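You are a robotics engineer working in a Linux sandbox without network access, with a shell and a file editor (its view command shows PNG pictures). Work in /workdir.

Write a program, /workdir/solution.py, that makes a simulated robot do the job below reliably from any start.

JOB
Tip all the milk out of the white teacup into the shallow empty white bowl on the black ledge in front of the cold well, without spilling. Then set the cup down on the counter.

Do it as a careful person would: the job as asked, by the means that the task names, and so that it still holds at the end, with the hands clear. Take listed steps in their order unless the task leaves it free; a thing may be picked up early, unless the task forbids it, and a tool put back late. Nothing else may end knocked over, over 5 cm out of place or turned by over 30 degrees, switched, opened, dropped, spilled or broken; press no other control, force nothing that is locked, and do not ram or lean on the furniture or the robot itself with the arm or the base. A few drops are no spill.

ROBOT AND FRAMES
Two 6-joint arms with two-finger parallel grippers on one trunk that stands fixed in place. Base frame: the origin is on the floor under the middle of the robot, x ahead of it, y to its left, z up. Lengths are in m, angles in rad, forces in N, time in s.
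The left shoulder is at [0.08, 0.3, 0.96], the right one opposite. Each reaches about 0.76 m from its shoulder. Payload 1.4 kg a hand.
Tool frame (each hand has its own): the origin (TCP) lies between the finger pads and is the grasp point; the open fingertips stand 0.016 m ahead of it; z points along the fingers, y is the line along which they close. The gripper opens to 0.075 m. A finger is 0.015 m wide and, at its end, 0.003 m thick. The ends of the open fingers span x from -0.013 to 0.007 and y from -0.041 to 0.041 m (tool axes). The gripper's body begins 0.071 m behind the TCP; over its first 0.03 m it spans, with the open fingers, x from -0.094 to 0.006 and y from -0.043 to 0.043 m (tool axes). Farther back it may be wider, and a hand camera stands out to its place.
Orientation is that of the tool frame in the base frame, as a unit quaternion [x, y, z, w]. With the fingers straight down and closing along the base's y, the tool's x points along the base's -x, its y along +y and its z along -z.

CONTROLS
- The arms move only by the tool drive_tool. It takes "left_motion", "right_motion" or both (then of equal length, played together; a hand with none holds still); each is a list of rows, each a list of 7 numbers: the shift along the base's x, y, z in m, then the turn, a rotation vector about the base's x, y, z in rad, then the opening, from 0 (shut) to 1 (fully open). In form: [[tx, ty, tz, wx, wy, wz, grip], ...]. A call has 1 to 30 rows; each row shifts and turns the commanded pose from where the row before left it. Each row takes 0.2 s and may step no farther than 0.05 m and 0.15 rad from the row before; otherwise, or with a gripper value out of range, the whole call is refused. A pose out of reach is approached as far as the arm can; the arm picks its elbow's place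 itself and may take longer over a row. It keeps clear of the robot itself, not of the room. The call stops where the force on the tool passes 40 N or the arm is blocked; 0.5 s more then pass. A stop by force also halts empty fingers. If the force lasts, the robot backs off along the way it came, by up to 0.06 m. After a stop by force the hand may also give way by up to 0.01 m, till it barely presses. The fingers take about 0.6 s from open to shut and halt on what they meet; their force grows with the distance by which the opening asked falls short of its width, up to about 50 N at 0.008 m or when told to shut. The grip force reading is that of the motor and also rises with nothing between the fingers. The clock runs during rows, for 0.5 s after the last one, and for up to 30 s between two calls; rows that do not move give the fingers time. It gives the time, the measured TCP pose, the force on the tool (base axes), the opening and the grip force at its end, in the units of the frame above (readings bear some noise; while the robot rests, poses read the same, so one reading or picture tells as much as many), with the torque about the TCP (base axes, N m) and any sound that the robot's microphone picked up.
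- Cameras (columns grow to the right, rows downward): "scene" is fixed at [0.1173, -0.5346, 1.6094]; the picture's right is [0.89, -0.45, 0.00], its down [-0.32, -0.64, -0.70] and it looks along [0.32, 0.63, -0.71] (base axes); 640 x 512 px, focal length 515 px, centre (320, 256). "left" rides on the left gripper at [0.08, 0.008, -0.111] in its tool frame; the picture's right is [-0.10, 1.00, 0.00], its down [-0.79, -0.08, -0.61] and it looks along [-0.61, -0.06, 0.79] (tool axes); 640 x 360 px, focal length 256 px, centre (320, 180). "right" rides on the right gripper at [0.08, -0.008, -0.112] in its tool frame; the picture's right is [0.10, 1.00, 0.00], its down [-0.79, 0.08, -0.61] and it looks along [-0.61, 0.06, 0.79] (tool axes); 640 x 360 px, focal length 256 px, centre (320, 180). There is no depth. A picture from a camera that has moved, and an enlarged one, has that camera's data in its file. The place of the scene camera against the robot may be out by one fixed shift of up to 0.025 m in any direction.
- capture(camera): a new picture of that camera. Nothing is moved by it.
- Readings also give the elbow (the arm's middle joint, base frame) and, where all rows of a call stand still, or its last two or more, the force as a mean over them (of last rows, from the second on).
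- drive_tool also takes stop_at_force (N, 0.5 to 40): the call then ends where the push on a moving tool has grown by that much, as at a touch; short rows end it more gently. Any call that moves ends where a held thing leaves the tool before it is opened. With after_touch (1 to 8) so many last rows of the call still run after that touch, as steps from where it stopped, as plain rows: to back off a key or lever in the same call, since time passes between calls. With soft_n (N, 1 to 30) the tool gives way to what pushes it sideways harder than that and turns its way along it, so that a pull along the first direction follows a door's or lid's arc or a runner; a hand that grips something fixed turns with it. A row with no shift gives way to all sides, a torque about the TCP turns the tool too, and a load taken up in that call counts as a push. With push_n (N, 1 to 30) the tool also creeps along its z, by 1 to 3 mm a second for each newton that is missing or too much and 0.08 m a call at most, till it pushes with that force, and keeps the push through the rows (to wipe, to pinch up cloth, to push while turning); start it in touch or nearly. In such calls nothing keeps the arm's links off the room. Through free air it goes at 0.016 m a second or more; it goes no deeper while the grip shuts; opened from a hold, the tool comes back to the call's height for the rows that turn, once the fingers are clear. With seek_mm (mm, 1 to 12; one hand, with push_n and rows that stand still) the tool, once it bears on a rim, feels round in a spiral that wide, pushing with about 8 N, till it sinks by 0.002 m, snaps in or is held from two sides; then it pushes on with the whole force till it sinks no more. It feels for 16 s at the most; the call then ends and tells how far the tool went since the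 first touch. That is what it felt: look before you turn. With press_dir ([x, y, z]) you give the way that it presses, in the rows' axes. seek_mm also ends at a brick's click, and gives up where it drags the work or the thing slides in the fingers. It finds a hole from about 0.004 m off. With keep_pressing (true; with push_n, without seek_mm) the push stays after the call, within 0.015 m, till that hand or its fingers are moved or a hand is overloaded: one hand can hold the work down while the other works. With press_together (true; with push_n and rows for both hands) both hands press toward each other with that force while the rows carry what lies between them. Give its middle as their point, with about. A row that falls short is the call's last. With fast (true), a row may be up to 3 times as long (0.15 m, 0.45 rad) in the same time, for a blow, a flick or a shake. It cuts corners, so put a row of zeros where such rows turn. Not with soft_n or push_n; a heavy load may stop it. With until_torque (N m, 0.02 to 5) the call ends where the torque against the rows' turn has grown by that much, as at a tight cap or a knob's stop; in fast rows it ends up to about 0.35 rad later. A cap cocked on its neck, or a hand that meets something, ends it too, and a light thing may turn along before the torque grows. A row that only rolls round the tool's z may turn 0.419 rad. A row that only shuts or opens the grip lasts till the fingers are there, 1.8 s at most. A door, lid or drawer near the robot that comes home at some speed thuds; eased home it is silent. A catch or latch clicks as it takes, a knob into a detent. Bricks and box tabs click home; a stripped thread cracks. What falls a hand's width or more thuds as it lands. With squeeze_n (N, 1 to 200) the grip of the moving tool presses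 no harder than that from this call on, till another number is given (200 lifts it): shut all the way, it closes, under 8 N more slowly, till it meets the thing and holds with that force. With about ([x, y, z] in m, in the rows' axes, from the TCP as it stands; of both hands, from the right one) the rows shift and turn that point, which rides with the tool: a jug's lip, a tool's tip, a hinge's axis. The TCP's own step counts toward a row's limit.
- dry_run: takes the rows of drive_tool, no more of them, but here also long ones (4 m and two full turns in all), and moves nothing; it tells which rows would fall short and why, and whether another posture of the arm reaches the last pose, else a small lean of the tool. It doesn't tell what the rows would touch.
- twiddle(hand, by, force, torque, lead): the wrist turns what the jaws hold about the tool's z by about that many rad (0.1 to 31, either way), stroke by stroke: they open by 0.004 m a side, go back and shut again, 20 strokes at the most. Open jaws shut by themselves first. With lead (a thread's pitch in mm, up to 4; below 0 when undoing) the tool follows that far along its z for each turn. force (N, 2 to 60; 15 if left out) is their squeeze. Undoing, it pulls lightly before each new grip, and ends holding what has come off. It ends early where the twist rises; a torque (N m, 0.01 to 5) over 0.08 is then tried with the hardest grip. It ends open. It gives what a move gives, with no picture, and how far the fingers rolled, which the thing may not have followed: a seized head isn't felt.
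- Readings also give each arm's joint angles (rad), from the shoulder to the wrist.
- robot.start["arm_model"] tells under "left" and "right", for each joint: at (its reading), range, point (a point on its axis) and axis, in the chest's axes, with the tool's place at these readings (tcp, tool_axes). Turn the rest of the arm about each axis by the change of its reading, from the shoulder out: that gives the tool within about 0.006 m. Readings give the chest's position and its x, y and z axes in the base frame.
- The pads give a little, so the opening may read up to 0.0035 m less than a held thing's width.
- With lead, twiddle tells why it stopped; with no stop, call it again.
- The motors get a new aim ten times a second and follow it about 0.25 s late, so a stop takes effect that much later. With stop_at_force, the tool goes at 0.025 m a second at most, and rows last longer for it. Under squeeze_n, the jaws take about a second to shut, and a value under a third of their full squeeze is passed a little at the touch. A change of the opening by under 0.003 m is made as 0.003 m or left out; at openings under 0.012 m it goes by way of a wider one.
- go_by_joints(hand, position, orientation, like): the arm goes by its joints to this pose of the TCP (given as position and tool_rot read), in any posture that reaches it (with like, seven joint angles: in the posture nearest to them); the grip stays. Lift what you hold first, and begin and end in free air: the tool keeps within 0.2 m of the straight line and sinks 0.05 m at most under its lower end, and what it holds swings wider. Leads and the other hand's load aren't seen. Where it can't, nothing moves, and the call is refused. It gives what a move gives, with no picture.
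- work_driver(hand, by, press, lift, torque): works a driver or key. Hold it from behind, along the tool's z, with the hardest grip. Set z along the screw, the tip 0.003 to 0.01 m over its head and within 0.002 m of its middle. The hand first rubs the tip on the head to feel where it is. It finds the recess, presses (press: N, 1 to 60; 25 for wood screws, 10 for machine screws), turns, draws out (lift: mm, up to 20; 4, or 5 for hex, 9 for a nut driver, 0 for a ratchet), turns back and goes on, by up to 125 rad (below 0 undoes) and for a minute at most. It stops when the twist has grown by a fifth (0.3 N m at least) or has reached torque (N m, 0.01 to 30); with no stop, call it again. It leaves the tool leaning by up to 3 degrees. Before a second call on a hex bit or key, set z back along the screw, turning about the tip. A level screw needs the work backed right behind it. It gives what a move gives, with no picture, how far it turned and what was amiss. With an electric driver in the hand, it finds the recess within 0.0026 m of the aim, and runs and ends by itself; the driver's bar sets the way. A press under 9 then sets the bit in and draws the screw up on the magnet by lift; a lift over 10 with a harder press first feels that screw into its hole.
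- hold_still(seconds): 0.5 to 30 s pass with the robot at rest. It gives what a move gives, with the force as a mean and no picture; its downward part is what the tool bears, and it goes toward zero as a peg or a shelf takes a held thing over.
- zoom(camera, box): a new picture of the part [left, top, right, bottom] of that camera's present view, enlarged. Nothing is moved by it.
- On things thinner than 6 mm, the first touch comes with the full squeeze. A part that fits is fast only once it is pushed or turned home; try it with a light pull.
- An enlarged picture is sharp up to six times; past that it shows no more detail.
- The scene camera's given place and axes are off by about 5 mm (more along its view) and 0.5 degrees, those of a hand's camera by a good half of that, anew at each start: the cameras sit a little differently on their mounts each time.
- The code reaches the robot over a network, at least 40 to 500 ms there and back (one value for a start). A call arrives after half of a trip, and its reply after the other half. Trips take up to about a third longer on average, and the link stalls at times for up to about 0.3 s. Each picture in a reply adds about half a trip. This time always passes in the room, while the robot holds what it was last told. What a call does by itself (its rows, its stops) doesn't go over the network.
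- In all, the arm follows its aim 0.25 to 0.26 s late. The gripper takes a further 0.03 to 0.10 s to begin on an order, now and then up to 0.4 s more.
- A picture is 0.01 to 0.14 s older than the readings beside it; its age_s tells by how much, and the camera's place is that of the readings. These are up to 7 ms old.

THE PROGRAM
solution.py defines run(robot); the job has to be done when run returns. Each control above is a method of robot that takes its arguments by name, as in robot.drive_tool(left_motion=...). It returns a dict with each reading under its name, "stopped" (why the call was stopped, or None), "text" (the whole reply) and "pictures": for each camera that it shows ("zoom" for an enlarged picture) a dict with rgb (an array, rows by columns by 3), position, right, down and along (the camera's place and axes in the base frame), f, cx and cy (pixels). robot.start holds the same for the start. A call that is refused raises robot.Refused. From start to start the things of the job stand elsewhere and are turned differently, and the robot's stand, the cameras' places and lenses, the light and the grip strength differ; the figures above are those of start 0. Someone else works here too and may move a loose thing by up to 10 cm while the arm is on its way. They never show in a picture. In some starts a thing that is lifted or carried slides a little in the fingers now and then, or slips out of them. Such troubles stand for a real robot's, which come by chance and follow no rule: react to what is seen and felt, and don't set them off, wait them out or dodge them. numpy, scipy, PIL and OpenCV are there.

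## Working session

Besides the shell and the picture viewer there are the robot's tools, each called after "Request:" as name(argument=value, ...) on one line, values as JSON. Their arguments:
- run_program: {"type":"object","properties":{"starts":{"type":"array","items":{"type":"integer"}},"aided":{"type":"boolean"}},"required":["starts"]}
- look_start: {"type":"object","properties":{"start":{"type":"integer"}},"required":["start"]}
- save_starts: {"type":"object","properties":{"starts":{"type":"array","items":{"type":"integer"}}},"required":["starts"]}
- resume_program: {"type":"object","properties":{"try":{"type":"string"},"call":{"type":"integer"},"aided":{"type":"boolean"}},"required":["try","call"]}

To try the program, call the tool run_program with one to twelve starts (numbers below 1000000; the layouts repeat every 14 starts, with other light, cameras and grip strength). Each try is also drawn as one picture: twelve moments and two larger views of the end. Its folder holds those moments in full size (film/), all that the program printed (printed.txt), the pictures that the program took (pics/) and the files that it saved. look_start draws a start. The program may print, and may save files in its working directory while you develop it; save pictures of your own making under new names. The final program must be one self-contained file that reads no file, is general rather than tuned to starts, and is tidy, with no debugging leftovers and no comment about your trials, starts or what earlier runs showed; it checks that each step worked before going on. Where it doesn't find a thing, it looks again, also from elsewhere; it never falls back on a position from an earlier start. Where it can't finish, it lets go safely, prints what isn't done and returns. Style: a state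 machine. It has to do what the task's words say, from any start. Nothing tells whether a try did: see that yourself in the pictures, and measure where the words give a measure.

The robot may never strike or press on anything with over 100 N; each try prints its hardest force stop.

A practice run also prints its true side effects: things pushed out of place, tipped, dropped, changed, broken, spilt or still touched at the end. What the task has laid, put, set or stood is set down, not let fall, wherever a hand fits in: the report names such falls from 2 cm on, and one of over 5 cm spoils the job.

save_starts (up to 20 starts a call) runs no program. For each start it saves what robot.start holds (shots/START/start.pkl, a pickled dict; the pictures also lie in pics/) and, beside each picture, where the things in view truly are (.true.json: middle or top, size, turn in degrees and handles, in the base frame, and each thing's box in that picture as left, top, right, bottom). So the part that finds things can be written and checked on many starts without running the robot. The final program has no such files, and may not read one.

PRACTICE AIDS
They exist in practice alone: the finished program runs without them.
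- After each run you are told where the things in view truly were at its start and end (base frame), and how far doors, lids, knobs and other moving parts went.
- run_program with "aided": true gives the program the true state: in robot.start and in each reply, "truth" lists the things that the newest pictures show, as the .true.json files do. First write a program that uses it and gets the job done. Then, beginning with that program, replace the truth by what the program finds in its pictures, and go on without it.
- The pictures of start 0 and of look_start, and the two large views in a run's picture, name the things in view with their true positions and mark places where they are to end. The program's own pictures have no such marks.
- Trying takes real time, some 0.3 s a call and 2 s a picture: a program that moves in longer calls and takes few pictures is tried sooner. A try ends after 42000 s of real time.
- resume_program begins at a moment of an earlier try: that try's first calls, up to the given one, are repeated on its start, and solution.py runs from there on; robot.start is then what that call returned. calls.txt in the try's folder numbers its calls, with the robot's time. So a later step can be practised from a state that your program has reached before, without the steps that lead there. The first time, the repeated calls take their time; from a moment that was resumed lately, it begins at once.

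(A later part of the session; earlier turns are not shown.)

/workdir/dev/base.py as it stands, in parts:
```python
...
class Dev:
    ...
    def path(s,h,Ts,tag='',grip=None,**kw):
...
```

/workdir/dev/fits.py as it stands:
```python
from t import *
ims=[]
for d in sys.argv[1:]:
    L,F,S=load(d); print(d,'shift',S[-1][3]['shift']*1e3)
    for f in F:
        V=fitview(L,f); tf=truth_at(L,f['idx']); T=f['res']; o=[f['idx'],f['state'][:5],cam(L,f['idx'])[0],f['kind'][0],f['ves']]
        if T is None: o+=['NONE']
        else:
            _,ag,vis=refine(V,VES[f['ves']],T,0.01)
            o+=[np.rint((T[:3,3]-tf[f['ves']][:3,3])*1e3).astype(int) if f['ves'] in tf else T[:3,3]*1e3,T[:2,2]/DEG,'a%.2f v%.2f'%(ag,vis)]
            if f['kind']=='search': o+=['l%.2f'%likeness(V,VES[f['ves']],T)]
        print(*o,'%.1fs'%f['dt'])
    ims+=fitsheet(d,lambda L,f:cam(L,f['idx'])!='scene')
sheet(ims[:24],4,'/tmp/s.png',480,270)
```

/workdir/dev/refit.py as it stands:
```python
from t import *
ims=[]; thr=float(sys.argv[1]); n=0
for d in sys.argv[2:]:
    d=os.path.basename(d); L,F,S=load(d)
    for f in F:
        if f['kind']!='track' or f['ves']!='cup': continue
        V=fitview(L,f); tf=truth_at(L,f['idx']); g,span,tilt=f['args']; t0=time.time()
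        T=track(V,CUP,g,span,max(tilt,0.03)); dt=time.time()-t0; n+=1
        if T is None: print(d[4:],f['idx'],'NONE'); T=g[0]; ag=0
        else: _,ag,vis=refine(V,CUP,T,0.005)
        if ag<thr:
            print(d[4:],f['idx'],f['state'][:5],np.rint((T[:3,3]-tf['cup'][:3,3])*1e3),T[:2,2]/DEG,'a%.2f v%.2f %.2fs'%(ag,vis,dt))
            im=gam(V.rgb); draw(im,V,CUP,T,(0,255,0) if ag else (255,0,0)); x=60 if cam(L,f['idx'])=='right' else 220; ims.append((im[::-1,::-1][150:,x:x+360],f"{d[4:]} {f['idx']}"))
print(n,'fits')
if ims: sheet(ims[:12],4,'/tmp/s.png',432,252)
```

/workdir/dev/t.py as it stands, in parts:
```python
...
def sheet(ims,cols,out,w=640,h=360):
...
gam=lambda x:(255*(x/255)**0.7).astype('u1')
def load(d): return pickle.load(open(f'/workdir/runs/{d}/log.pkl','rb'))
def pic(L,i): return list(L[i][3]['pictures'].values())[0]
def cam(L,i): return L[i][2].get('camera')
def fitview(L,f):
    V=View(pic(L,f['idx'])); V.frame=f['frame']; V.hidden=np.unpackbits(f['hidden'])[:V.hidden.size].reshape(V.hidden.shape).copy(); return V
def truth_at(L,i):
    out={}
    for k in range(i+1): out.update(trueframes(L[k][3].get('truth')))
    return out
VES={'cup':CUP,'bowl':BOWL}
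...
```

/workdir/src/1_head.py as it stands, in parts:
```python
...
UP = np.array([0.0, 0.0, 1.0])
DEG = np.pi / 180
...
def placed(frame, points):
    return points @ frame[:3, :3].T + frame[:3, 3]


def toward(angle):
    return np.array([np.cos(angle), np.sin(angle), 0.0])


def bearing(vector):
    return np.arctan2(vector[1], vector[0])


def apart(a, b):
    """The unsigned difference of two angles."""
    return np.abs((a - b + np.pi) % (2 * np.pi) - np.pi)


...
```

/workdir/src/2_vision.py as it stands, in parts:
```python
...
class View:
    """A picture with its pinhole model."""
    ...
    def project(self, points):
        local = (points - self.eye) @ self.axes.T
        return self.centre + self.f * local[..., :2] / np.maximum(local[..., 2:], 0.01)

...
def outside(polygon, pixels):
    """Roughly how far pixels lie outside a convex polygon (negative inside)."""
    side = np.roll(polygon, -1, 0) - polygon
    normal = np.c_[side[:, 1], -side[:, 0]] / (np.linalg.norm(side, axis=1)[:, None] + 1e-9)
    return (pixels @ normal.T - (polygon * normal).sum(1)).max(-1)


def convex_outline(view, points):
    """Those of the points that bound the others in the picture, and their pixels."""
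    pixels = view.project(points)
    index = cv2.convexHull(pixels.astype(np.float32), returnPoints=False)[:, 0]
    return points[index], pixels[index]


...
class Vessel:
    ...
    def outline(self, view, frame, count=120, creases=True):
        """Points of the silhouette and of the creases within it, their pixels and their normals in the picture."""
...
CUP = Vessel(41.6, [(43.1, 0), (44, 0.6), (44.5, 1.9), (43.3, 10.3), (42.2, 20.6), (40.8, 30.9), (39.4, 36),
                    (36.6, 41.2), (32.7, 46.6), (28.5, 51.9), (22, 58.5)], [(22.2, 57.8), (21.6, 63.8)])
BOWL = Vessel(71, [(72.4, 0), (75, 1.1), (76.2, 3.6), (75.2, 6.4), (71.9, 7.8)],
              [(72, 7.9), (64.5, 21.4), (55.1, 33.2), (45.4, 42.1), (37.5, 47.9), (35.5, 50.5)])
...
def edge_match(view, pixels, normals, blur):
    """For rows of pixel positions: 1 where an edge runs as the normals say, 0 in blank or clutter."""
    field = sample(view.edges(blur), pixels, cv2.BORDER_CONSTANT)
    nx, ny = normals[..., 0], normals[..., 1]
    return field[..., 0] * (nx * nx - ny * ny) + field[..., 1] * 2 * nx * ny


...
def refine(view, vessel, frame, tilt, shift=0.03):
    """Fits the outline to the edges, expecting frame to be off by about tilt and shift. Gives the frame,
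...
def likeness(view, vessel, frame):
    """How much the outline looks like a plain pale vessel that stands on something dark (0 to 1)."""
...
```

Request:
run_program(starts=[22,23,24,25,26,27,28,29,30,31], aided=true)

```text
start 22: the program ran to its end; ended at 33 s after 25 calls; force stops 0; side effects: none; picture: runs/009_start22/film.png
truly, at the start (base frame, m): teacup middle [0.588, -0.083, 0.931], turned 3.0 degrees; spare bowl middle [0.56, 0.084, 0.925], turned 135.0 degrees; cold well thermostat middle [0.382, 0.275, 0.79], turned to -25.0 degrees (shut -75.0, open 75.0); fridge thermostat middle [0.374, -0.245, 0.79], turned to -25.0 degrees (shut -75.0, open 75.0); cooling switch middle [0.39, 0.36, 0.793], turned to 10.0 degrees (shut -10.0, open 10.0); fridge switch middle [0.383, -0.16, 0.793], turned to 10.0 degrees (shut -10.0, open 10.0); canopy light switch middle [0.391, 0.435, 0.793], turned to 10.0 degrees (shut -10.0, open 10.0); serving fork middle [0.733, 0.236, 0.784], turned -107.0 degrees
truly, at the end (base frame, m): teacup middle [0.588, -0.083, 0.931], turned 3.0 degrees; spare bowl middle [0.56, 0.084, 0.925], turned 135.0 degrees; fridge thermostat middle [0.374, -0.245, 0.79], turned to -25.0 degrees (shut -75.0, open 75.0); fridge switch middle [0.383, -0.16, 0.793], turned to 10.0 degrees (shut -10.0, open 10.0)
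truly, parts that move: cold well thermostat turns from -75 (shut) to 75 (open) degrees: -25 at the start, -25 to -25 on the way, -25 at the end; fridge thermostat turns from -75 (shut) to 75 (open) degrees: -25 at the start, -25 to -25 on the way, -25 at the end; cooling switch turns from -10 (shut) to 10 (open) degrees: 10 at the start, 10 to 10 on the way, 10 at the end; fridge switch turns from -10 (shut) to 10 (open) degrees: 10 at the start, 10 to 10 on the way, 10 at the end; canopy light switch turns from -10 (shut) to 10 (open) degrees: 10 at the start, 10 to 10 on the way, 10 at the end
Not done: the milk is not all in the bowl.
surv0 choo1 insp7 hove14 stra20 pinc22 fini23

start 23: the program ran to its end; ended at 35 s after 25 calls; force stops 0; side effects: none; picture: runs/009_start23/film.png
truly, at the start (base frame, m): teacup middle [0.459, -0.131, 0.938], turned 149.0 degrees; spare bowl middle [0.434, 0.056, 0.932], turned 107.0 degrees; fridge thermostat middle [0.349, -0.304, 0.797], turned to -25.0 degrees (shut -75.0, open 75.0); cooling switch middle [0.369, 0.301, 0.799], turned to 10.0 degrees (shut -10.0, open 10.0); fridge switch middle [0.358, -0.219, 0.799], turned to 10.0 degrees (shut -10.0, open 10.0); canopy light switch middle [0.371, 0.376, 0.799], turned to 10.0 degrees (shut -10.0, open 10.0); cold well thermostat middle [0.36, 0.216, 0.797], turned to -25.0 degrees (shut -75.0, open 75.0); foil lid middle [0.688, -0.166, 0.834], its own corners [[0.66, -0.17, 0.836], [0.697, -0.195, 0.843], [0.717, -0.163, 0.832], [0.68, -0.14, 0.826]], 100% lying open; cream cheese portion middle [0.69, -0.14, 0.797], turned -132.0 degrees; foil lid middle [0.695, -0.14, 0.803], its own corners [[0.7, -0.112, 0.799], [0.674, -0.139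, 0.825], [0.691, -0.168, 0.806], [0.716, -0.141, 0.782]], 90% lying open; foil lid middle [0.718, -0.164, 0.835], its own corners [[0.707, -0.179, 0.857], [0.731, -0.142, 0.851], [0.729, -0.15, 0.813], [0.705, -0.185, 0.82]], 21% lying open; cream cheese portion middle [0.725, -0.169, 0.835], turned 56.0 degrees; foil lid middle [0.709, -0.124, 0.838], its own corners [[0.684, -0.125, 0.823], [0.699, -0.142, 0.862], [0.733, -0.124, 0.853], [0.717, -0.108, 0.816]], 64% lying open; foil lid middle [0.712, -0.134, 0.818], its own corners [[0.683, -0.139, 0.818], [0.72, -0.158, 0.835], [0.74, -0.129, 0.819], [0.704, -0.111, 0.803]], 100% lying open; foil lid middle [0.738, -0.187, 0.828], its own corners [[0.717, -0.172, 0.816], [0.72, -0.208, 0.842], [0.759, -0.202, 0.841], [0.754, -0.167, 0.816]], 98% lying open
truly, at the end (base frame, m): teacup middle [0.459, -0.131, 0.938], turned 149.0 degrees; spare bowl middle [0.434, 0.056, 0.932], turned 107.0 degrees; fridge thermostat middle [0.349, -0.304, 0.797], turned to -25.0 degrees (shut -75.0, open 75.0); fridge switch middle [0.358, -0.219, 0.799], turned to 10.0 degrees (shut -10.0, open 10.0); foil lid middle [0.688, -0.166, 0.834], its own corners [[0.66, -0.17, 0.836], [0.697, -0.195, 0.843], [0.717, -0.163, 0.832], [0.68, -0.14, 0.826]], 100% lying open; foil lid middle [0.718, -0.164, 0.835], its own corners [[0.707, -0.179, 0.857], [0.731, -0.142, 0.851], [0.729, -0.15, 0.813], [0.705, -0.185, 0.82]], 21% lying open; cream cheese portion middle [0.725, -0.169, 0.835], turned 56.0 degrees; foil lid middle [0.709, -0.124, 0.838], its own corners [[0.684, -0.125, 0.823], [0.699, -0.142, 0.862], [0.733, -0.124, 0.853], [0.717, -0.108, 0.816]], 64% lying open; foil lid middle [0.738, -0.187, 0.828], its own corners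 [[0.717, -0.172, 0.816], [0.72, -0.208, 0.842], [0.759, -0.202, 0.841], [0.754, -0.167, 0.816]], 98% lying open; foil lid middle [0.695, -0.14, 0.803], its own corners [[0.7, -0.112, 0.799], [0.674, -0.139, 0.825], [0.691, -0.168, 0.806], [0.716, -0.141, 0.782]], 90% lying open; cream cheese portion middle [0.69, -0.14, 0.797], turned -132.0 degrees
truly, parts that move: fridge thermostat turns from -75 (shut) to 75 (open) degrees: -25 at the start, -25 to -25 on the way, -25 at the end; cooling switch turns from -10 (shut) to 10 (open) degrees: 10 at the start, 10 to 10 on the way, 10 at the end; fridge switch turns from -10 (shut) to 10 (open) degrees: 10 at the start, 10 to 10 on the way, 10 at the end; canopy light switch turns from -10 (shut) to 10 (open) degrees: 10 at the start, 10 to 10 on the way, 10 at the end; cold well thermostat turns from -75 (shut) to 75 (open) degrees: -25 at the start, -25 to -25 on the way, -25 at the end
Not done: the milk is not all in the bowl.
surv0 choo1 insp7 hove14 stra20 pinc22 fini23

start 24: the program ran to its end; ended at 37 s after 25 calls; force stops 0; side effects: none; picture: runs/009_start24/film.png
truly, at the start (base frame, m): teacup middle [0.596, -0.066, 0.922], turned 78.0 degrees; spare bowl middle [0.636, 0.107, 0.916], turned 104.0 degrees; fridge thermostat middle [0.443, -0.256, 0.781], turned to -25.0 degrees (shut -75.0, open 75.0); cold well thermostat middle [0.427, 0.264, 0.781], turned to -25.0 degrees (shut -75.0, open 75.0); cooling switch middle [0.432, 0.349, 0.784], turned to 10.0 degrees (shut -10.0, open 10.0); fridge switch middle [0.448, -0.17, 0.784], turned to 10.0 degrees (shut -10.0, open 10.0); canopy light switch middle [0.429, 0.424, 0.784], turned to 10.0 degrees (shut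 -10.0, open 10.0); foil lid middle [0.775, -0.101, 0.819], its own corners [[0.746, -0.106, 0.821], [0.785, -0.129, 0.828], [0.803, -0.096, 0.817], [0.765, -0.075, 0.811]], 100% lying open
truly, at the end (base frame, m): teacup middle [0.596, -0.066, 0.922], turned 78.0 degrees; spare bowl middle [0.636, 0.107, 0.916], turned 104.0 degrees; cooling switch middle [0.432, 0.349, 0.784], turned to 10.0 degrees (shut -10.0, open 10.0); cold well thermostat middle [0.427, 0.264, 0.781], turned to -25.0 degrees (shut -75.0, open 75.0); canopy light switch middle [0.429, 0.424, 0.784], turned to 10.0 degrees (shut -10.0, open 10.0); fridge thermostat middle [0.443, -0.256, 0.781], turned to -25.0 degrees (shut -75.0, open 75.0); fridge switch middle [0.448, -0.17, 0.784], turned to 10.0 degrees (shut -10.0, open 10.0)
truly, parts that move: fridge thermostat turns from -75 (shut) to 75 (open) degrees: -25 at the start, -25 to -25 on the way, -25 at the end; cold well thermostat turns from -75 (shut) to 75 (open) degrees: -25 at the start, -25 to -25 on the way, -25 at the end; cooling switch turns from -10 (shut) to 10 (open) degrees: 10 at the start, 10 to 10 on the way, 10 at the end; fridge switch turns from -10 (shut) to 10 (open) degrees: 10 at the start, 10 to 10 on the way, 10 at the end; canopy light switch turns from -10 (shut) to 10 (open) degrees: 10 at the start, 10 to 10 on the way, 10 at the end
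Not done: the milk is not all in the bowl.
surv0 choo1 insp7 hove14 stra20 pinc22 fini23

start 25: the program ran to its end; ended at 36 s after 27 calls; force stops 0; side effects: none; picture: runs/009_start25/film.png
truly, at the start (base frame, m): teacup middle [0.51, -0.208, 0.935], turned -84.0 degrees; spare bowl middle [0.477, -0.013, 0.929], turned -66.0 degrees; fridge thermostat middle [0.358, -0.327, 0.794], turned to -25.0 degrees (shut -75.0, open 75.0); fridge switch middle [0.373, -0.243, 0.797], turned to 10.0 degrees (shut -10.0, open 10.0); cooling switch middle [0.425, 0.274, 0.797], turned to 10.0 degrees (shut -10.0, open 10.0); canopy light switch middle [0.432, 0.349, 0.797], turned to 10.0 degrees (shut -10.0, open 10.0); foil lid middle [0.707, -0.217, 0.831], its own corners [[0.678, -0.218, 0.833], [0.713, -0.246, 0.84], [0.735, -0.216, 0.83], [0.7, -0.19, 0.824]], 100% lying open; foil lid middle [0.736, -0.217, 0.832], its own corners [[0.724, -0.231, 0.854], [0.752, -0.196, 0.849], [0.749, -0.203, 0.81], [0.722, -0.237, 0.817]], 21% lying open; foil lid middle [0.73, -0.177, 0.835], its own corners [[0.706, -0.175, 0.82], [0.72, -0.193, 0.86], [0.755, -0.178, 0.851], [0.74, -0.161, 0.813]], 64% lying open
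truly, at the end (base frame, m): teacup middle [0.51, -0.208, 0.935], turned -84.0 degrees; spare bowl middle [0.477, -0.013, 0.929], turned -66.0 degrees; fridge switch middle [0.373, -0.243, 0.797], turned to 10.0 degrees (shut -10.0, open 10.0); cooling switch middle [0.425, 0.274, 0.797], turned to 10.0 degrees (shut -10.0, open 10.0); fridge thermostat middle [0.358, -0.327, 0.794], turned to -25.0 degrees (shut -75.0, open 75.0); canopy light switch middle [0.432, 0.349, 0.797], turned to 10.0 degrees (shut -10.0, open 10.0); cold well thermostat middle [0.409, 0.19, 0.794], turned to -25.0 degrees (shut -75.0, open 75.0); foil lid middle [0.707, -0.217, 0.831], its own corners [[0.678, -0.218, 0.833], [0.713, -0.246, 0.84], [0.735, -0.216, 0.83], [0.7, -0.19, 0.824]], 100% lying open; foil lid middle [0.736, -0.217, 0.832], its own corners [[0.724, -0.231, 0.854], [0.752, -0.196, 0.849], [0.749, -0.203, 0.81], [0.722, -0.237, 0.817]], 21% lying open; foil lid middle [0.73, -0.177, 0.835], its own corners [[0.706, -0.175, 0.82], [0.72, -0.193, 0.86], [0.755, -0.178, 0.851], [0.74, -0.161, 0.813]], 64% lying open; foil lid middle [0.754, -0.241, 0.825], its own corners [[0.735, -0.225, 0.813], [0.735, -0.262, 0.839], [0.774, -0.258, 0.838], [0.772, -0.223, 0.813]], 98% lying open; foil lid middle [0.732, -0.147, 0.829], its own corners [[0.714, -0.126, 0.823], [0.715, -0.171, 0.82], [0.751, -0.168, 0.836], [0.748, -0.124, 0.838]], 100% lying open
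truly, parts that move: fridge thermostat turns from -75 (shut) to 75 (open) degrees: -25 at the start, -25 to -25 on the way, -25 at the end; fridge switch turns from -10 (shut) to 10 (open) degrees: 10 at the start, 10 to 10 on the way, 10 at the end; cooling switch turns from -10 (shut) to 10 (open) degrees: 10 at the start, 10 to 10 on the way, 10 at the end; canopy light switch turns from -10 (shut) to 10 (open) degrees: 10 at the start, 10 to 10 on the way, 10 at the end; cold well thermostat turns from -75 (shut) to 75 (open) degrees: -25 at the start, -25 to -25 on the way, -25 at the end
Not done: the milk is not all in the bowl.
surv0 choo1 insp7 hove14 stra20 pinc24 fini25

start 26: the program ran to its end; ended at 36 s after 27 calls; force stops 0; side effects: none; picture: runs/009_start26/film.png
truly, at the start (base frame, m): teacup middle [0.522, -0.191, 0.935], turned 85.0 degrees; spare bowl middle [0.515, 0.027, 0.929], turned 142.0 degrees; cooling switch middle [0.448, 0.282, 0.797], turned to 10.0 degrees (shut -10.0, open 10.0); fridge thermostat middle [0.373, -0.319, 0.794], turned to -25.0 degrees (shut -75.0, open 75.0); canopy light switch middle [0.457, 0.356, 0.797], turned to 10.0 degrees (shut -10.0, open 10.0); fridge switch middle [0.39, -0.235, 0.797], turned to 10.0 degrees (shut -10.0, open 10.0); cold well thermostat middle [0.431, 0.198, 0.794], turned to -25.0 degrees (shut -75.0, open 75.0); side plate middle [0.623, 0.664, 0.914], turned -114.0 degrees; side plate middle [0.624, 0.665, 0.921], turned -100.0 degrees; side plate middle [0.624, 0.665, 0.927], turned -94.0 degrees; side plate middle [0.623, 0.664, 0.933], turned -95.0 degrees; side plate middle [0.623, 0.665, 0.939], turned -106.0 degrees; side plate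 middle [0.623, 0.664, 0.945], turned -101.0 degrees; serving fork middle [0.777, 0.125, 0.788], turned -113.0 degrees
truly, at the end (base frame, m): teacup middle [0.522, -0.191, 0.935], turned 85.0 degrees; spare bowl middle [0.515, 0.027, 0.929], turned 142.0 degrees; fridge thermostat middle [0.373, -0.319, 0.794], turned to -25.0 degrees (shut -75.0, open 75.0); side plate middle [0.623, 0.664, 0.945], turned -101.0 degrees; side plate middle [0.623, 0.665, 0.939], turned -106.0 degrees; side plate middle [0.623, 0.664, 0.933], turned -95.0 degrees
truly, parts that move: cooling switch turns from -10 (shut) to 10 (open) degrees: 10 at the start, 10 to 10 on the way, 10 at the end; fridge thermostat turns from -75 (shut) to 75 (open) degrees: -25 at the start, -25 to -25 on the way, -25 at the end; canopy light switch turns from -10 (shut) to 10 (open) degrees: 10 at the start, 10 to 10 on the way, 10 at the end; fridge switch turns from -10 (shut) to 10 (open) degrees: 10 at the start, 10 to 10 on the way, 10 at the end; cold well thermostat turns from -75 (shut) to 75 (open) degrees: -25 at the start, -25 to -25 on the way, -25 at the end
Not done: the milk is not all in the bowl.
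surv0 choo1 insp7 hove14 stra20 pinc24 fini25

start 27: the program ran to its end; ended at 35 s after 27 calls; force stops 0; side effects: none; picture: runs/009_start27/film.png
truly, at the start (base frame, m): teacup middle [0.611, -0.084, 0.941], turned 2.0 degrees; spare bowl middle [0.596, 0.11, 0.935], turned -168.0 degrees; fridge thermostat middle [0.444, -0.226, 0.8], turned to -25.0 degrees (shut -75.0, open 75.0); cold well thermostat middle [0.425, 0.293, 0.8], turned to -25.0 degrees (shut -75.0, open 75.0); fridge switch middle [0.448, -0.141, 0.803], turned to 10.0 degrees (shut -10.0, open 10.0); canopy light switch middle [0.427, 0.453, 0.803], turned to 10.0 degrees (shut -10.0, open 10.0); foil lid middle [0.775, -0.07, 0.837], its own corners [[0.747, -0.075, 0.839], [0.785, -0.098, 0.846], [0.803, -0.065, 0.836], [0.765, -0.044, 0.829]], 100% lying open
truly, at the end (base frame, m): teacup middle [0.611, -0.084, 0.941], turned 2.0 degrees; spare bowl middle [0.596, 0.11, 0.935], turned -168.0 degrees; cold well thermostat middle [0.425, 0.293, 0.8], turned to -25.0 degrees (shut -75.0, open 75.0); cooling switch middle [0.43, 0.379, 0.803], turned to 10.0 degrees (shut -10.0, open 10.0); canopy light switch middle [0.427, 0.453, 0.803], turned to 10.0 degrees (shut -10.0, open 10.0); fridge thermostat middle [0.444, -0.226, 0.8], turned to -25.0 degrees (shut -75.0, open 75.0); fridge switch middle [0.448, -0.141, 0.803], turned to 10.0 degrees (shut -10.0, open 10.0)
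truly, parts that move: fridge thermostat turns from -75 (shut) to 75 (open) degrees: -25 at the start, -25 to -25 on the way, -25 at the end; cold well thermostat turns from -75 (shut) to 75 (open) degrees: -25 at the start, -25 to -25 on the way, -25 at the end; fridge switch turns from -10 (shut) to 10 (open) degrees: 10 at the start, 10 to 10 on the way, 10 at the end; canopy light switch turns from -10 (shut) to 10 (open) degrees: 10 at the start, 10 to 10 on the way, 10 at the end; cooling switch turns from -10 (shut) to 10 (open) degrees: 10 at the start, 10 to 10 on the way, 10 at the end
Not done: the milk is not all in the bowl.
surv0 choo1 insp7 hove14 stra20 pinc24 fini25

start 28: the program ran to its end; ended at 40 s after 25 calls; force stops 0; side effects: none; picture: runs/009_start28/film.png
truly, at the start (base frame, m): teacup middle [0.522, -0.066, 0.939], turned 11.0 degrees; spare bowl middle [0.482, 0.103, 0.933], turned 119.0 degrees; cold well thermostat middle [0.355, 0.309, 0.798], turned to -25.0 degrees (shut -75.0, open 75.0); cooling switch middle [0.36, 0.394, 0.8], turned to 10.0 degrees (shut -10.0, open 10.0); fridge thermostat middle [0.37, -0.211, 0.798], turned to -25.0 degrees (shut -75.0, open 75.0); canopy light switch middle [0.358, 0.469, 0.8], turned to 10.0 degrees (shut -10.0, open 10.0); fridge switch middle [0.375, -0.126, 0.8], turned to 10.0 degrees (shut -10.0, open 10.0); serving fork middle [0.707, 0.285, 0.791], turned -105.0 degrees; butter portion middle [0.726, 0.173, 0.821], turned 111.0 degrees
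truly, at the end (base frame, m): teacup middle [0.522, -0.066, 0.939], turned 11.0 degrees; spare bowl middle [0.482, 0.103, 0.933], turned 119.0 degrees; cold well thermostat middle [0.355, 0.309, 0.798], turned to -25.0 degrees (shut -75.0, open 75.0); cooling switch middle [0.36, 0.394, 0.8], turned to 10.0 degrees (shut -10.0, open 10.0); fridge thermostat middle [0.37, -0.211, 0.798], turned to -25.0 degrees (shut -75.0, open 75.0); canopy light switch middle [0.358, 0.469, 0.8], turned to 10.0 degrees (shut -10.0, open 10.0); fridge switch middle [0.375, -0.126, 0.8], turned to 10.0 degrees (shut -10.0, open 10.0); serving fork middle [0.707, 0.285, 0.791], turned -105.0 degrees
truly, parts that move: cold well thermostat turns from -75 (shut) to 75 (open) degrees: -25 at the start, -25 to -25 on the way, -25 at the end; cooling switch turns from -10 (shut) to 10 (open) degrees: 10 at the start, 10 to 10 on the way, 10 at the end; fridge thermostat turns from -75 (shut) to 75 (open) degrees: -25 at the start, -25 to -25 on the way, -25 at the end; canopy light switch turns from -10 (shut) to 10 (open) degrees: 10 at the start, 10 to 10 on the way, 10 at the end; fridge switch turns from -10 (shut) to 10 (open) degrees: 10 at the start, 10 to 10 on the way, 10 at the end
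Not done: the milk is not all in the bowl.
surv0 choo1 insp7 hove14 stra20 pinc22 fini23

start 29: the program ran to its end; ended at 45 s after 31 calls; force stops 0; side effects: none; picture: runs/009_start29/film.png
truly, at the start (base frame, m): teacup middle [0.581, -0.033, 0.941], turned -15.0 degrees; spare bowl middle [0.533, 0.131, 0.934], turned 19.0 degrees; fridge thermostat middle [0.461, -0.215, 0.8], turned to -25.0 degrees (shut -75.0, open 75.0); cold well thermostat middle [0.426, 0.304, 0.8], turned to -25.0 degrees (shut -75.0, open 75.0); cooling switch middle [0.427, 0.389, 0.802], turned to 10.0 degrees (shut -10.0, open 10.0); fridge switch middle [0.463, -0.13, 0.802], turned to 10.0 degrees (shut -10.0, open 10.0); canopy light switch middle [0.422, 0.464, 0.802], turned to 10.0 degrees (shut -10.0, open 10.0)
truly, at the end (base frame, m): teacup middle [0.581, -0.033, 0.941], turned -15.0 degrees; spare bowl middle [0.533, 0.131, 0.934], turned 19.0 degrees; cold well thermostat middle [0.426, 0.304, 0.8], turned to -25.0 degrees (shut -75.0, open 75.0); cooling switch middle [0.427, 0.389, 0.802], turned to 10.0 degrees (shut -10.0, open 10.0); fridge thermostat middle [0.461, -0.215, 0.8], turned to -25.0 degrees (shut -75.0, open 75.0); canopy light switch middle [0.422, 0.464, 0.802], turned to 10.0 degrees (shut -10.0, open 10.0); fridge switch middle [0.463, -0.13, 0.802], turned to 10.0 degrees (shut -10.0, open 10.0)
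truly, parts that move: fridge thermostat turns from -75 (shut) to 75 (open) degrees: -25 at the start, -25 to -25 on the way, -25 at the end; cold well thermostat turns from -75 (shut) to 75 (open) degrees: -25 at the start, -25 to -25 on the way, -25 at the end; cooling switch turns from -10 (shut) to 10 (open) degrees: 10 at the start, 10 to 10 on the way, 10 at the end; fridge switch turns from -10 (shut) to 10 (open) degrees: 10 at the start, 10 to 10 on the way, 10 at the end; canopy light switch turns from -10 (shut) to 10 (open) degrees: 10 at the start, 10 to 10 on the way, 10 at the end
Not done: the milk is not all in the bowl.
surv0 choo1 insp7 hove14 stra20 stra24 pinc28 fini29

start 30: the program ran to its end; ended at 37 s after 27 calls; force stops 0; side effects: none; picture: runs/009_start30/film.png
truly, at the start (base frame, m): teacup middle [0.573, -0.124, 0.938], turned 164.0 degrees; spare bowl middle [0.548, 0.049, 0.932], turned -127.0 degrees; fridge thermostat middle [0.395, -0.297, 0.797], turned to -25.0 degrees (shut -75.0, open 75.0); cooling switch middle [0.41, 0.308, 0.8], turned to 10.0 degrees (shut -10.0, open 10.0); cold well thermostat middle [0.401, 0.223, 0.797], turned to -25.0 degrees (shut -75.0, open 75.0); canopy light switch middle [0.41, 0.383, 0.8], turned to 10.0 degrees (shut -10.0, open 10.0); fridge switch middle [0.403, -0.212, 0.8], turned to 10.0 degrees (shut -10.0, open 10.0)
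truly, at the end (base frame, m): teacup middle [0.573, -0.124, 0.938], turned 164.0 degrees; spare bowl middle [0.548, 0.049, 0.932], turned -127.0 degrees; cooling switch middle [0.41, 0.308, 0.8], turned to 10.0 degrees (shut -10.0, open 10.0); canopy light switch middle [0.41, 0.383, 0.8], turned to 10.0 degrees (shut -10.0, open 10.0); fridge thermostat middle [0.395, -0.297, 0.797], turned to -25.0 degrees (shut -75.0, open 75.0); cold well thermostat middle [0.401, 0.223, 0.797], turned to -25.0 degrees (shut -75.0, open 75.0); fridge switch middle [0.403, -0.212, 0.8], turned to 10.0 degrees (shut -10.0, open 10.0)
truly, parts that move: fridge thermostat turns from -75 (shut) to 75 (open) degrees: -25 at the start, -25 to -25 on the way, -25 at the end; cooling switch turns from -10 (shut) to 10 (open) degrees: 10 at the start, 10 to 10 on the way, 10 at the end; cold well thermostat turns from -75 (shut) to 75 (open) degrees: -25 at the start, -25 to -25 on the way, -25 at the end; canopy light switch turns from -10 (shut) to 10 (open) degrees: 10 at the start, 10 to 10 on the way, 10 at the end; fridge switch turns from -10 (shut) to 10 (open) degrees: 10 at the start, 10 to 10 on the way, 10 at the end
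Not done: the milk is not all in the bowl.
surv0 choo1 insp7 hove14 stra20 pinc24 fini25

start 31: the program ran to its end; ended at 46 s after 36 calls; force stops 0; side effects: none; picture: runs/009_start31/film.png
truly, at the start (base frame, m): teacup middle [0.597, -0.128, 0.928], turned 168.0 degrees; spare bowl middle [0.577, 0.079, 0.922], turned -165.0 degrees; cold well thermostat middle [0.463, 0.251, 0.787], turned to -25.0 degrees (shut -75.0, open 75.0); cooling switch middle [0.48, 0.335, 0.789], turned to 10.0 degrees (shut -10.0, open 10.0); fridge thermostat middle [0.407, -0.266, 0.787], turned to -25.0 degrees (shut -75.0, open 75.0); canopy light switch middle [0.488, 0.409, 0.789], turned to 10.0 degrees (shut -10.0, open 10.0); serving fork middle [0.809, 0.18, 0.78], turned -113.0 degrees
truly, at the end (base frame, m): teacup middle [0.597, -0.128, 0.928], turned 168.0 degrees; spare bowl middle [0.577, 0.079, 0.922], turned -165.0 degrees; cooling switch middle [0.48, 0.335, 0.789], turned to 10.0 degrees (shut -10.0, open 10.0); cold well thermostat middle [0.463, 0.251, 0.787], turned to -25.0 degrees (shut -75.0, open 75.0); fridge thermostat middle [0.407, -0.266, 0.787], turned to -25.0 degrees (shut -75.0, open 75.0); canopy light switch middle [0.488, 0.409, 0.789], turned to 10.0 degrees (shut -10.0, open 10.0); fridge switch middle [0.424, -0.182, 0.789], turned to 10.0 degrees (shut -10.0, open 10.0)
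truly, parts that move: cold well thermostat turns from -75 (shut) to 75 (open) degrees: -25 at the start, -25 to -25 on the way, -25 at the end; cooling switch turns from -10 (shut) to 10 (open) degrees: 10 at the start, 10 to 10 on the way, 10 at the end; fridge thermostat turns from -75 (shut) to 75 (open) degrees: -25 at the start, -25 to -25 on the way, -25 at the end; canopy light switch turns from -10 (shut) to 10 (open) degrees: 10 at the start, 10 to 10 on the way, 10 at the end; fridge switch turns from -10 (shut) to 10 (open) degrees: 10 at the start, 10 to 10 on the way, 10 at the end
Not done: the milk is not all in the bowl.
surv0 choo1 insp7 hove14 with16 insp18 hove25 stra31 pinc33 fini34
```

```bash
cd /workdir && cat > dev/appr.py <<'E'
from t import *
ims=[];ims2=[]
for d in sys.argv[1:]:
    d=os.path.basename(d); L,F,S=load(d); st=[s for s in S if s[0]=='pinch'][-1]; J=st[3]; tf=truth_at(L,st[1])
    f=[f for f in F if f['state']=='inspect' and f['ves']=='cup' and f['res'] is not None][-1]; V=View(pic(L,f['idx']+1)); V.frame=f['frame']; T=f['res']
    # milk level
    away=bearing(T[:3,3]-V.eye); best=[]
    for dep in np.arange(8,40,0.5):
        r=np.interp(dep,[1.9,10.3,20.6,30.9,36,41.2],[44.5,43.3,42.2,40.8,39.4,36.6])-3.6
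        P=placed(T,np.array([r*toward(away+a)-dep*UP for a in np.linspace(-1,1,60)])/1e3); px=V.project(P); t=np.gradient(px,axis=0); n=np.c_[t[:,1],-t[:,0]]/np.linalg.norm(t,axis=1)[:,None]
        Q=placed(T,CUP.opening); ok=outside(convex_outline(V,Q)[1],px)<-3
        best.append(((edge_match(V,px[None],n,1.5)[0]*ok).mean(),dep,px))
    sc,dep,px=max(best,key=lambda b:b[0]); im=gam(V.rgb)
    for p in px[::6]: cv2.circle(im,tuple(np.rint(p).astype(int).tolist()),1,(255,0,0),-1)
    ims.append((im[::-1,::-1],f'{d[4:]} free {dep}'))
    lk=[g for g in F if g['ves']=='bowl' and g['state']!='survey' and cam(L,g['idx'])!=J['hand']]
    o=[]
    for g in lk[:4]:
        Vg=fitview(L,g); o.append(cam(L,g['idx'])[0]+('-' if g['res'] is None else '%.2f/%.2f'%(refine(Vg,BOWL,g['res'],0.005)[1],likeness(Vg,BOWL,g['res']))))
    sk=Rotation.from_matrix(J['skew'][:3,:3]).as_rotvec()/DEG
    print(d[4:],J['hand'][0],'mount',J['shift']*1e3,'skew',sk,'err',np.rint((J['cup'][:3,3]-tf['cup'][:3,3])*1e3),'handle %d'%(apart(bearing(J['cup'][:3,0]),tf['yaw'])/DEG),'off',(J['tool'][:3,3]-(J['cup']@inv(J['hold']))[:3,3])*1e3,'free',dep,*o)
sheet(ims,4,'/tmp/s2.png',400,225)
E
python3 dev/appr.py runs/008* runs/009*; python3 dev/refit.py 0.8 runs/009*
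```

```text
start20 r mount [ 0.9  1.5 -2. ] skew [ 4.1 -0.2 -0.4] err [6. 5. 6.] handle 3 off [ 1.6 -2.1  0.6] free 23.0 l0.58/0.60 s0.85/0.98 l0.56/0.61 l0.55/0.60
start21 r mount [-1.8  2.2  7.7] skew [ 1.4 -2.4 -0.1] err [10. -4. -4.] handle 2 off [ 1.1 -0.8 -1.5] free 15.0 l0.69/0.68 s- l0.67/0.68 l0.57/0.70
start22 r mount [2.4 2.1 0.6] skew [0.1 2.6 0.4] err [ 0. -1. 10.] handle 13 off [-0.6 -0.2 -0.7] free 23.5 l0.62/0.51 s0.94/0.98 l0.52/0.48 l0.59/0.50
start23 r mount [ 1.3  3.7 -3.3] skew [-1.5  1.5  1. ] err [0. 2. 5.] handle 0 off [ 0.2 -0.4  0.9] free 25.0 l0.75/0.68 s1.00/0.81 l0.75/0.69 l0.75/0.69
start24 r mount [-0.1 -2.4 -0.4] skew [ 2.5  0.8 -3. ] err [4. 6. 2.] handle 3 off [-0.3 -0.1 -1.6] free 24.5 l0.60/0.59 s0.99/0.94 l0.69/0.56 l0.69/0.55
start25 r mount [0.1 0.8 3.2] skew [-0.   2.5 -1.1] err [-1.  3.  8.] handle 4 off [ 0.7 -0.1 -0.2] free 25.0 l0.73/0.69 s1.00/0.99 l0.73/0.69 l0.73/0.70
start26 r mount [-0.5  4.1  3.4] skew [ 0.4  0.5 -0.7] err [3. 4. 2.] handle 4 off [-0.4  0.7 -2.7] free 24.5 l0.72/0.64 s0.98/0.83 l0.73/0.65 l0.74/0.65
start27 r mount [ 1.4 -1.9  1.8] skew [-0.2 -2.2 -0.3] err [10. -1. -8.] handle 3 off [-0.1 -0.5 -2.1] free 24.5 l0.67/0.58 s- l0.69/0.58 l0.70/0.57
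start28 r mount [1.1 3.4 1.4] skew [ 0.6 -0.3 -1. ] err [ 6.  3. -1.] handle 0 off [ 0.3 -1.1 -0.7] free 25.0 l0.73/0.66 s0.94/0.99 l0.73/0.69 l0.73/0.68
start29 r mount [ 2.9 -0.1 -6. ] skew [-0.7 -0.2  1. ] err [ 5.  0. -0.] handle 0 off [ 0.4 -0.7 -0.5] free 25.0 l0.65/0.67 s0.69/0.66 l0.63/0.66 l0.62/0.67
start30 r mount [-5.5 -2.6  1. ] skew [-1.6 -0.1  1.5] err [ 3. -1. -2.] handle 1 off [-0.7 -1.4 -3.1] free 24.5 l0.71/0.56 s0.96/0.98 l0.71/0.55 l0.72/0.57
start31 r mount [1.7 3.4 1.9] skew [ 0.3 -3.5 -0.2] err [ 10.  -3. -14.] handle 2 off [ 0.1 -0.8 -0.9] free 24.0 l0.66/0.56 s- l0.71/0.55 s0.64/0.60
start31 16 NONE
start31 16 hover [-131.  102.   42.] [0. 0.] a0.00 v0.72 0.10s
start31 18 NONE
start31 18 withd [-131.  102.   42.] [0. 0.] a0.00 v0.72 0.11s
start31 33 strad [ 10.  -3. -14.] [-0.4  0.2] a0.77 v0.73 0.09s
33 fits
```

View /tmp/s2.png

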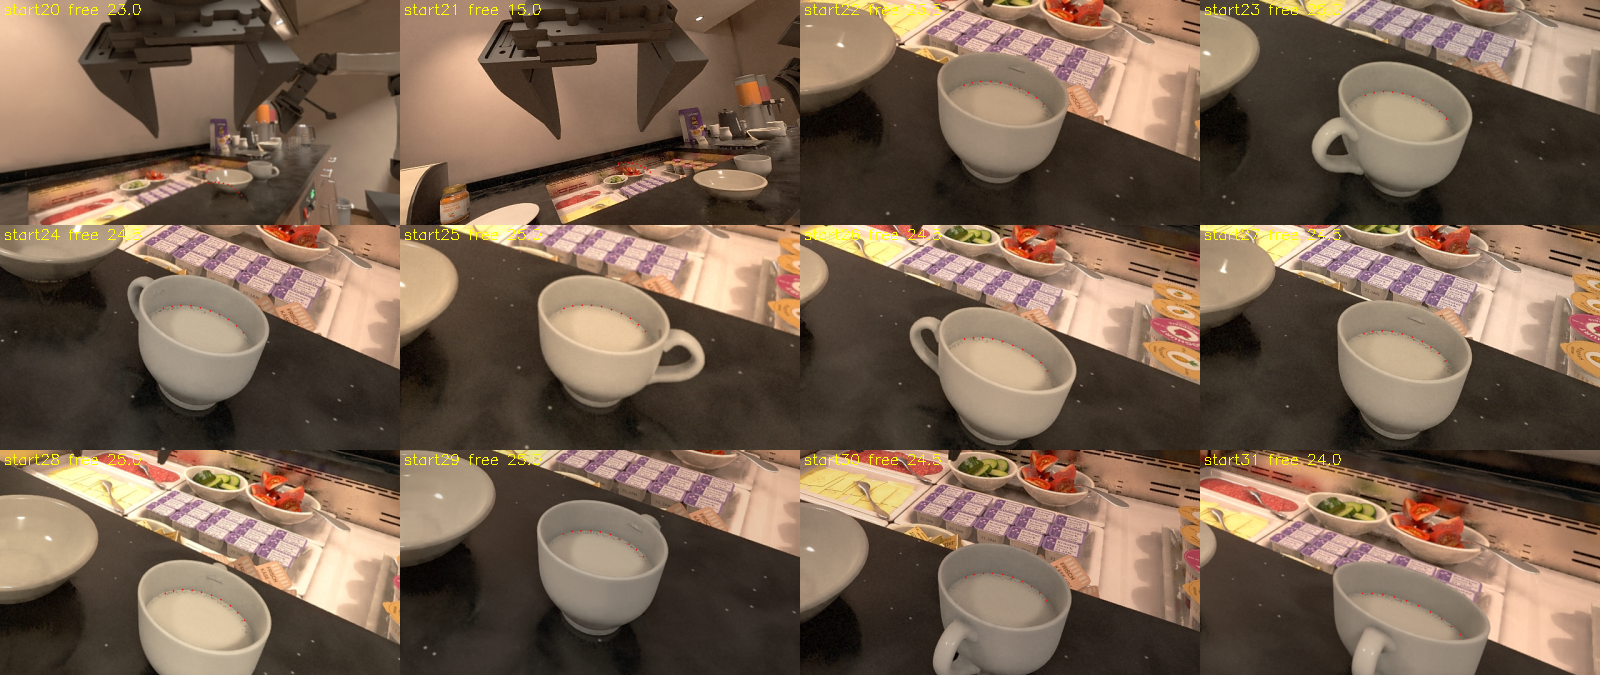

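View /tmp/s.png

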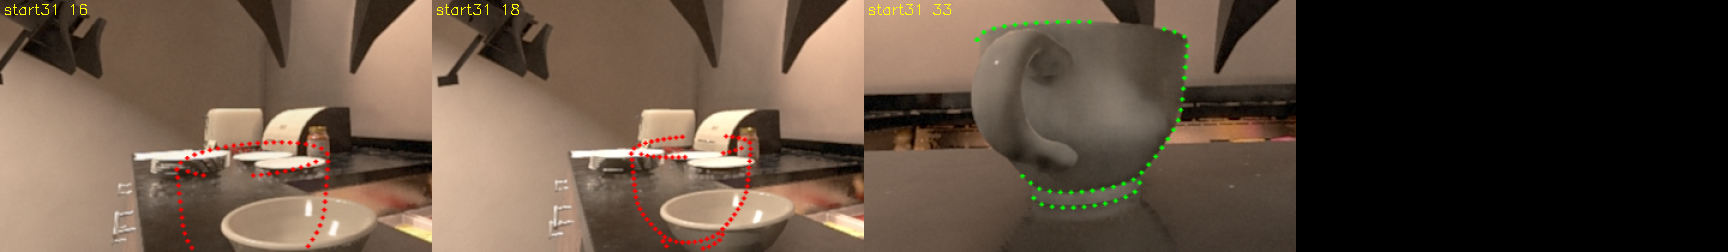

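```bash
cd /workdir && sed -i "s/sheet(ims\[:24\],4,'\/tmp\/s.png',480,270)/sheet(ims[:int(os.environ.get('N',12))],4,'\/tmp\/s.png',432,243)/" dev/fits.py && N=8 python3 dev/fits.py 009_start31 | head -14; python3 - <<'E'
import sys; sys.path.insert(0,'/workdir/dev')
from t import *
for d in sorted(glob.glob('runs/009*')):
    L,F,S=load(d[5:]); print(d[9:],[(f['ves'],round(likeness(fitview(L,f),VES[f['ves']],f['res']),2),*np.round(refine(fitview(L,f),VES[f['ves']],f['res'],0.01)[1:],2).tolist()) for f in F if f['state']=='inspect' and cam(L,f['idx'])=='right' and f['res'] is not None])
E
```

```text
009_start31 shift [1.7 3.4 1.9]
1 surve s s cup [ 2  0 33] [ 0.1 -0.1] a0.82 v1.00 l0.80 0.8s
1 surve s s bowl [10  6 20] [-0.4 -0.2] a0.92 v1.00 l0.97 0.7s
10 inspe l s bowl [ 19 -39 -28] [1.9 2.4] a0.62 v1.00 l0.56 0.6s
12 inspe s s bowl NONE 0.5s
13 inspe r s cup [-129  112   50] [ 0.7 -5. ] a0.44 v1.00 l0.41 0.7s
13 inspe r s bowl [  1   6 -27] [-3.5 -4.9] a0.53 v1.00 l0.72 0.4s
16 hover r t cup NONE 0.1s
18 withd r t cup NONE 0.1s
21 inspe l s bowl [  1  -4 -14] [3.7 0.4] a0.70 v1.00 l0.55 0.6s
23 inspe s s bowl [15 12 10] [-0.8  0.1] a0.62 v1.00 l0.60 0.5s
24 inspe r s cup [ -7 -19 -24] [3.  5.1] a0.84 v0.69 l0.54 0.7s
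24 inspe r s bowl [  8  -7 -56] [0.1 2. ] a0.56 v1.00 l0.68 0.4s
27 hover r t cup [  9  -5 -21] [3.6 0.8] a0.91 v0.61 0.1s
start22 [('cup', 0.75, 0.87, 1.0), ('bowl', 0.81, 0.74, 1.0)]
start23 [('cup', 0.79, 0.86, 1.0), ('bowl', 0.94, 0.76, 1.0)]
start24 [('cup', 0.82, 0.89, 1.0), ('bowl', 0.6, 0.7, 0.95)]
start25 [('cup', 0.78, 0.82, 1.0), ('bowl', 0.95, 0.74, 1.0)]
start26 [('cup', 0.83, 0.89, 1.0), ('bowl', 0.92, 0.75, 1.0)]
start27 [('cup', 0.82, 0.9, 1.0), ('bowl', 0.8, 0.74, 1.0)]
start28 [('cup', 0.86, 0.92, 0.74), ('bowl', 0.95, 0.77, 1.0)]
start29 [('cup', 0.89, 0.89, 1.0), ('bowl', 0.95, 0.77, 1.0)]
start30 [('cup', 0.58, 0.79, 0.83), ('bowl', 0.89, 0.78, 1.0)]
start31 [('cup', 0.41, 0.44, 1.0), ('bowl', 0.72, 0.53, 1.0), ('cup', 0.54, 0.84, 0.69), ('bowl', 0.68, 0.56, 1.0)]
```

View /tmp/s.png

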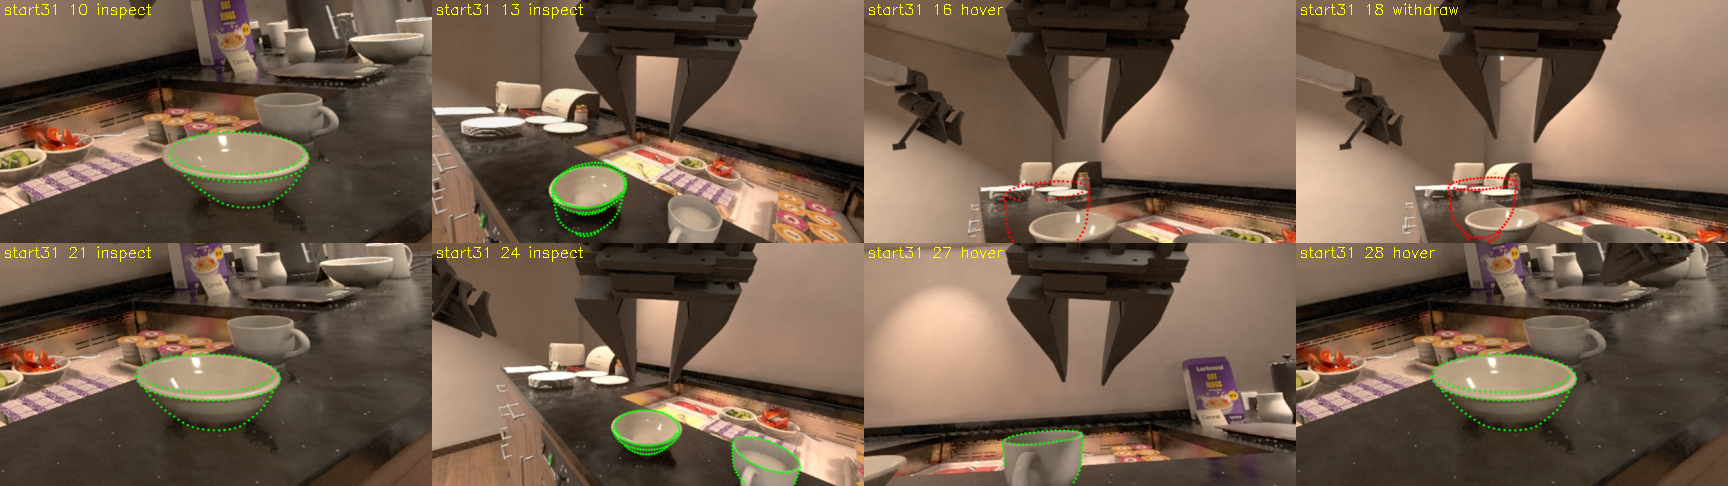

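```bash
cd /workdir && cat > /tmp/a.py <<'E'
import sys; sys.path.insert(0,'/workdir/dev')
from t import *
ims=[]
for d,c in [('009_start23','left'),('009_start22','left'),('009_start25','scene'),('009_start25','right')]:
    L,F,S=load(d); f=[f for f in F if f['ves']=='bowl' and f['state']=='inspect' and cam(L,f['idx'])==c][0]; V=fitview(L,f); T=f['res']
    _,px,n=BOWL.outline(V,T,50); lo=(px.min(0)-12).astype(int); hi=(px.max(0)+12).astype(int); k=760/(hi[0]-lo[0])
    im=cv2.resize(gam(gam(V.rgb))[lo[1]:hi[1],lo[0]:hi[0]],None,fx=k,fy=k,interpolation=cv2.INTER_CUBIC)
    for p in px: cv2.circle(im,tuple(np.rint((p-lo+0.5)*k-0.5).astype(int).tolist()),2,(0,255,0),-1)
    ims.append(im if c=='scene' else im[::-1,::-1])
sheet(ims,2,'/tmp/s.png',700,430)
E
python3 /tmp/a.py
```

```text
(no output)
```

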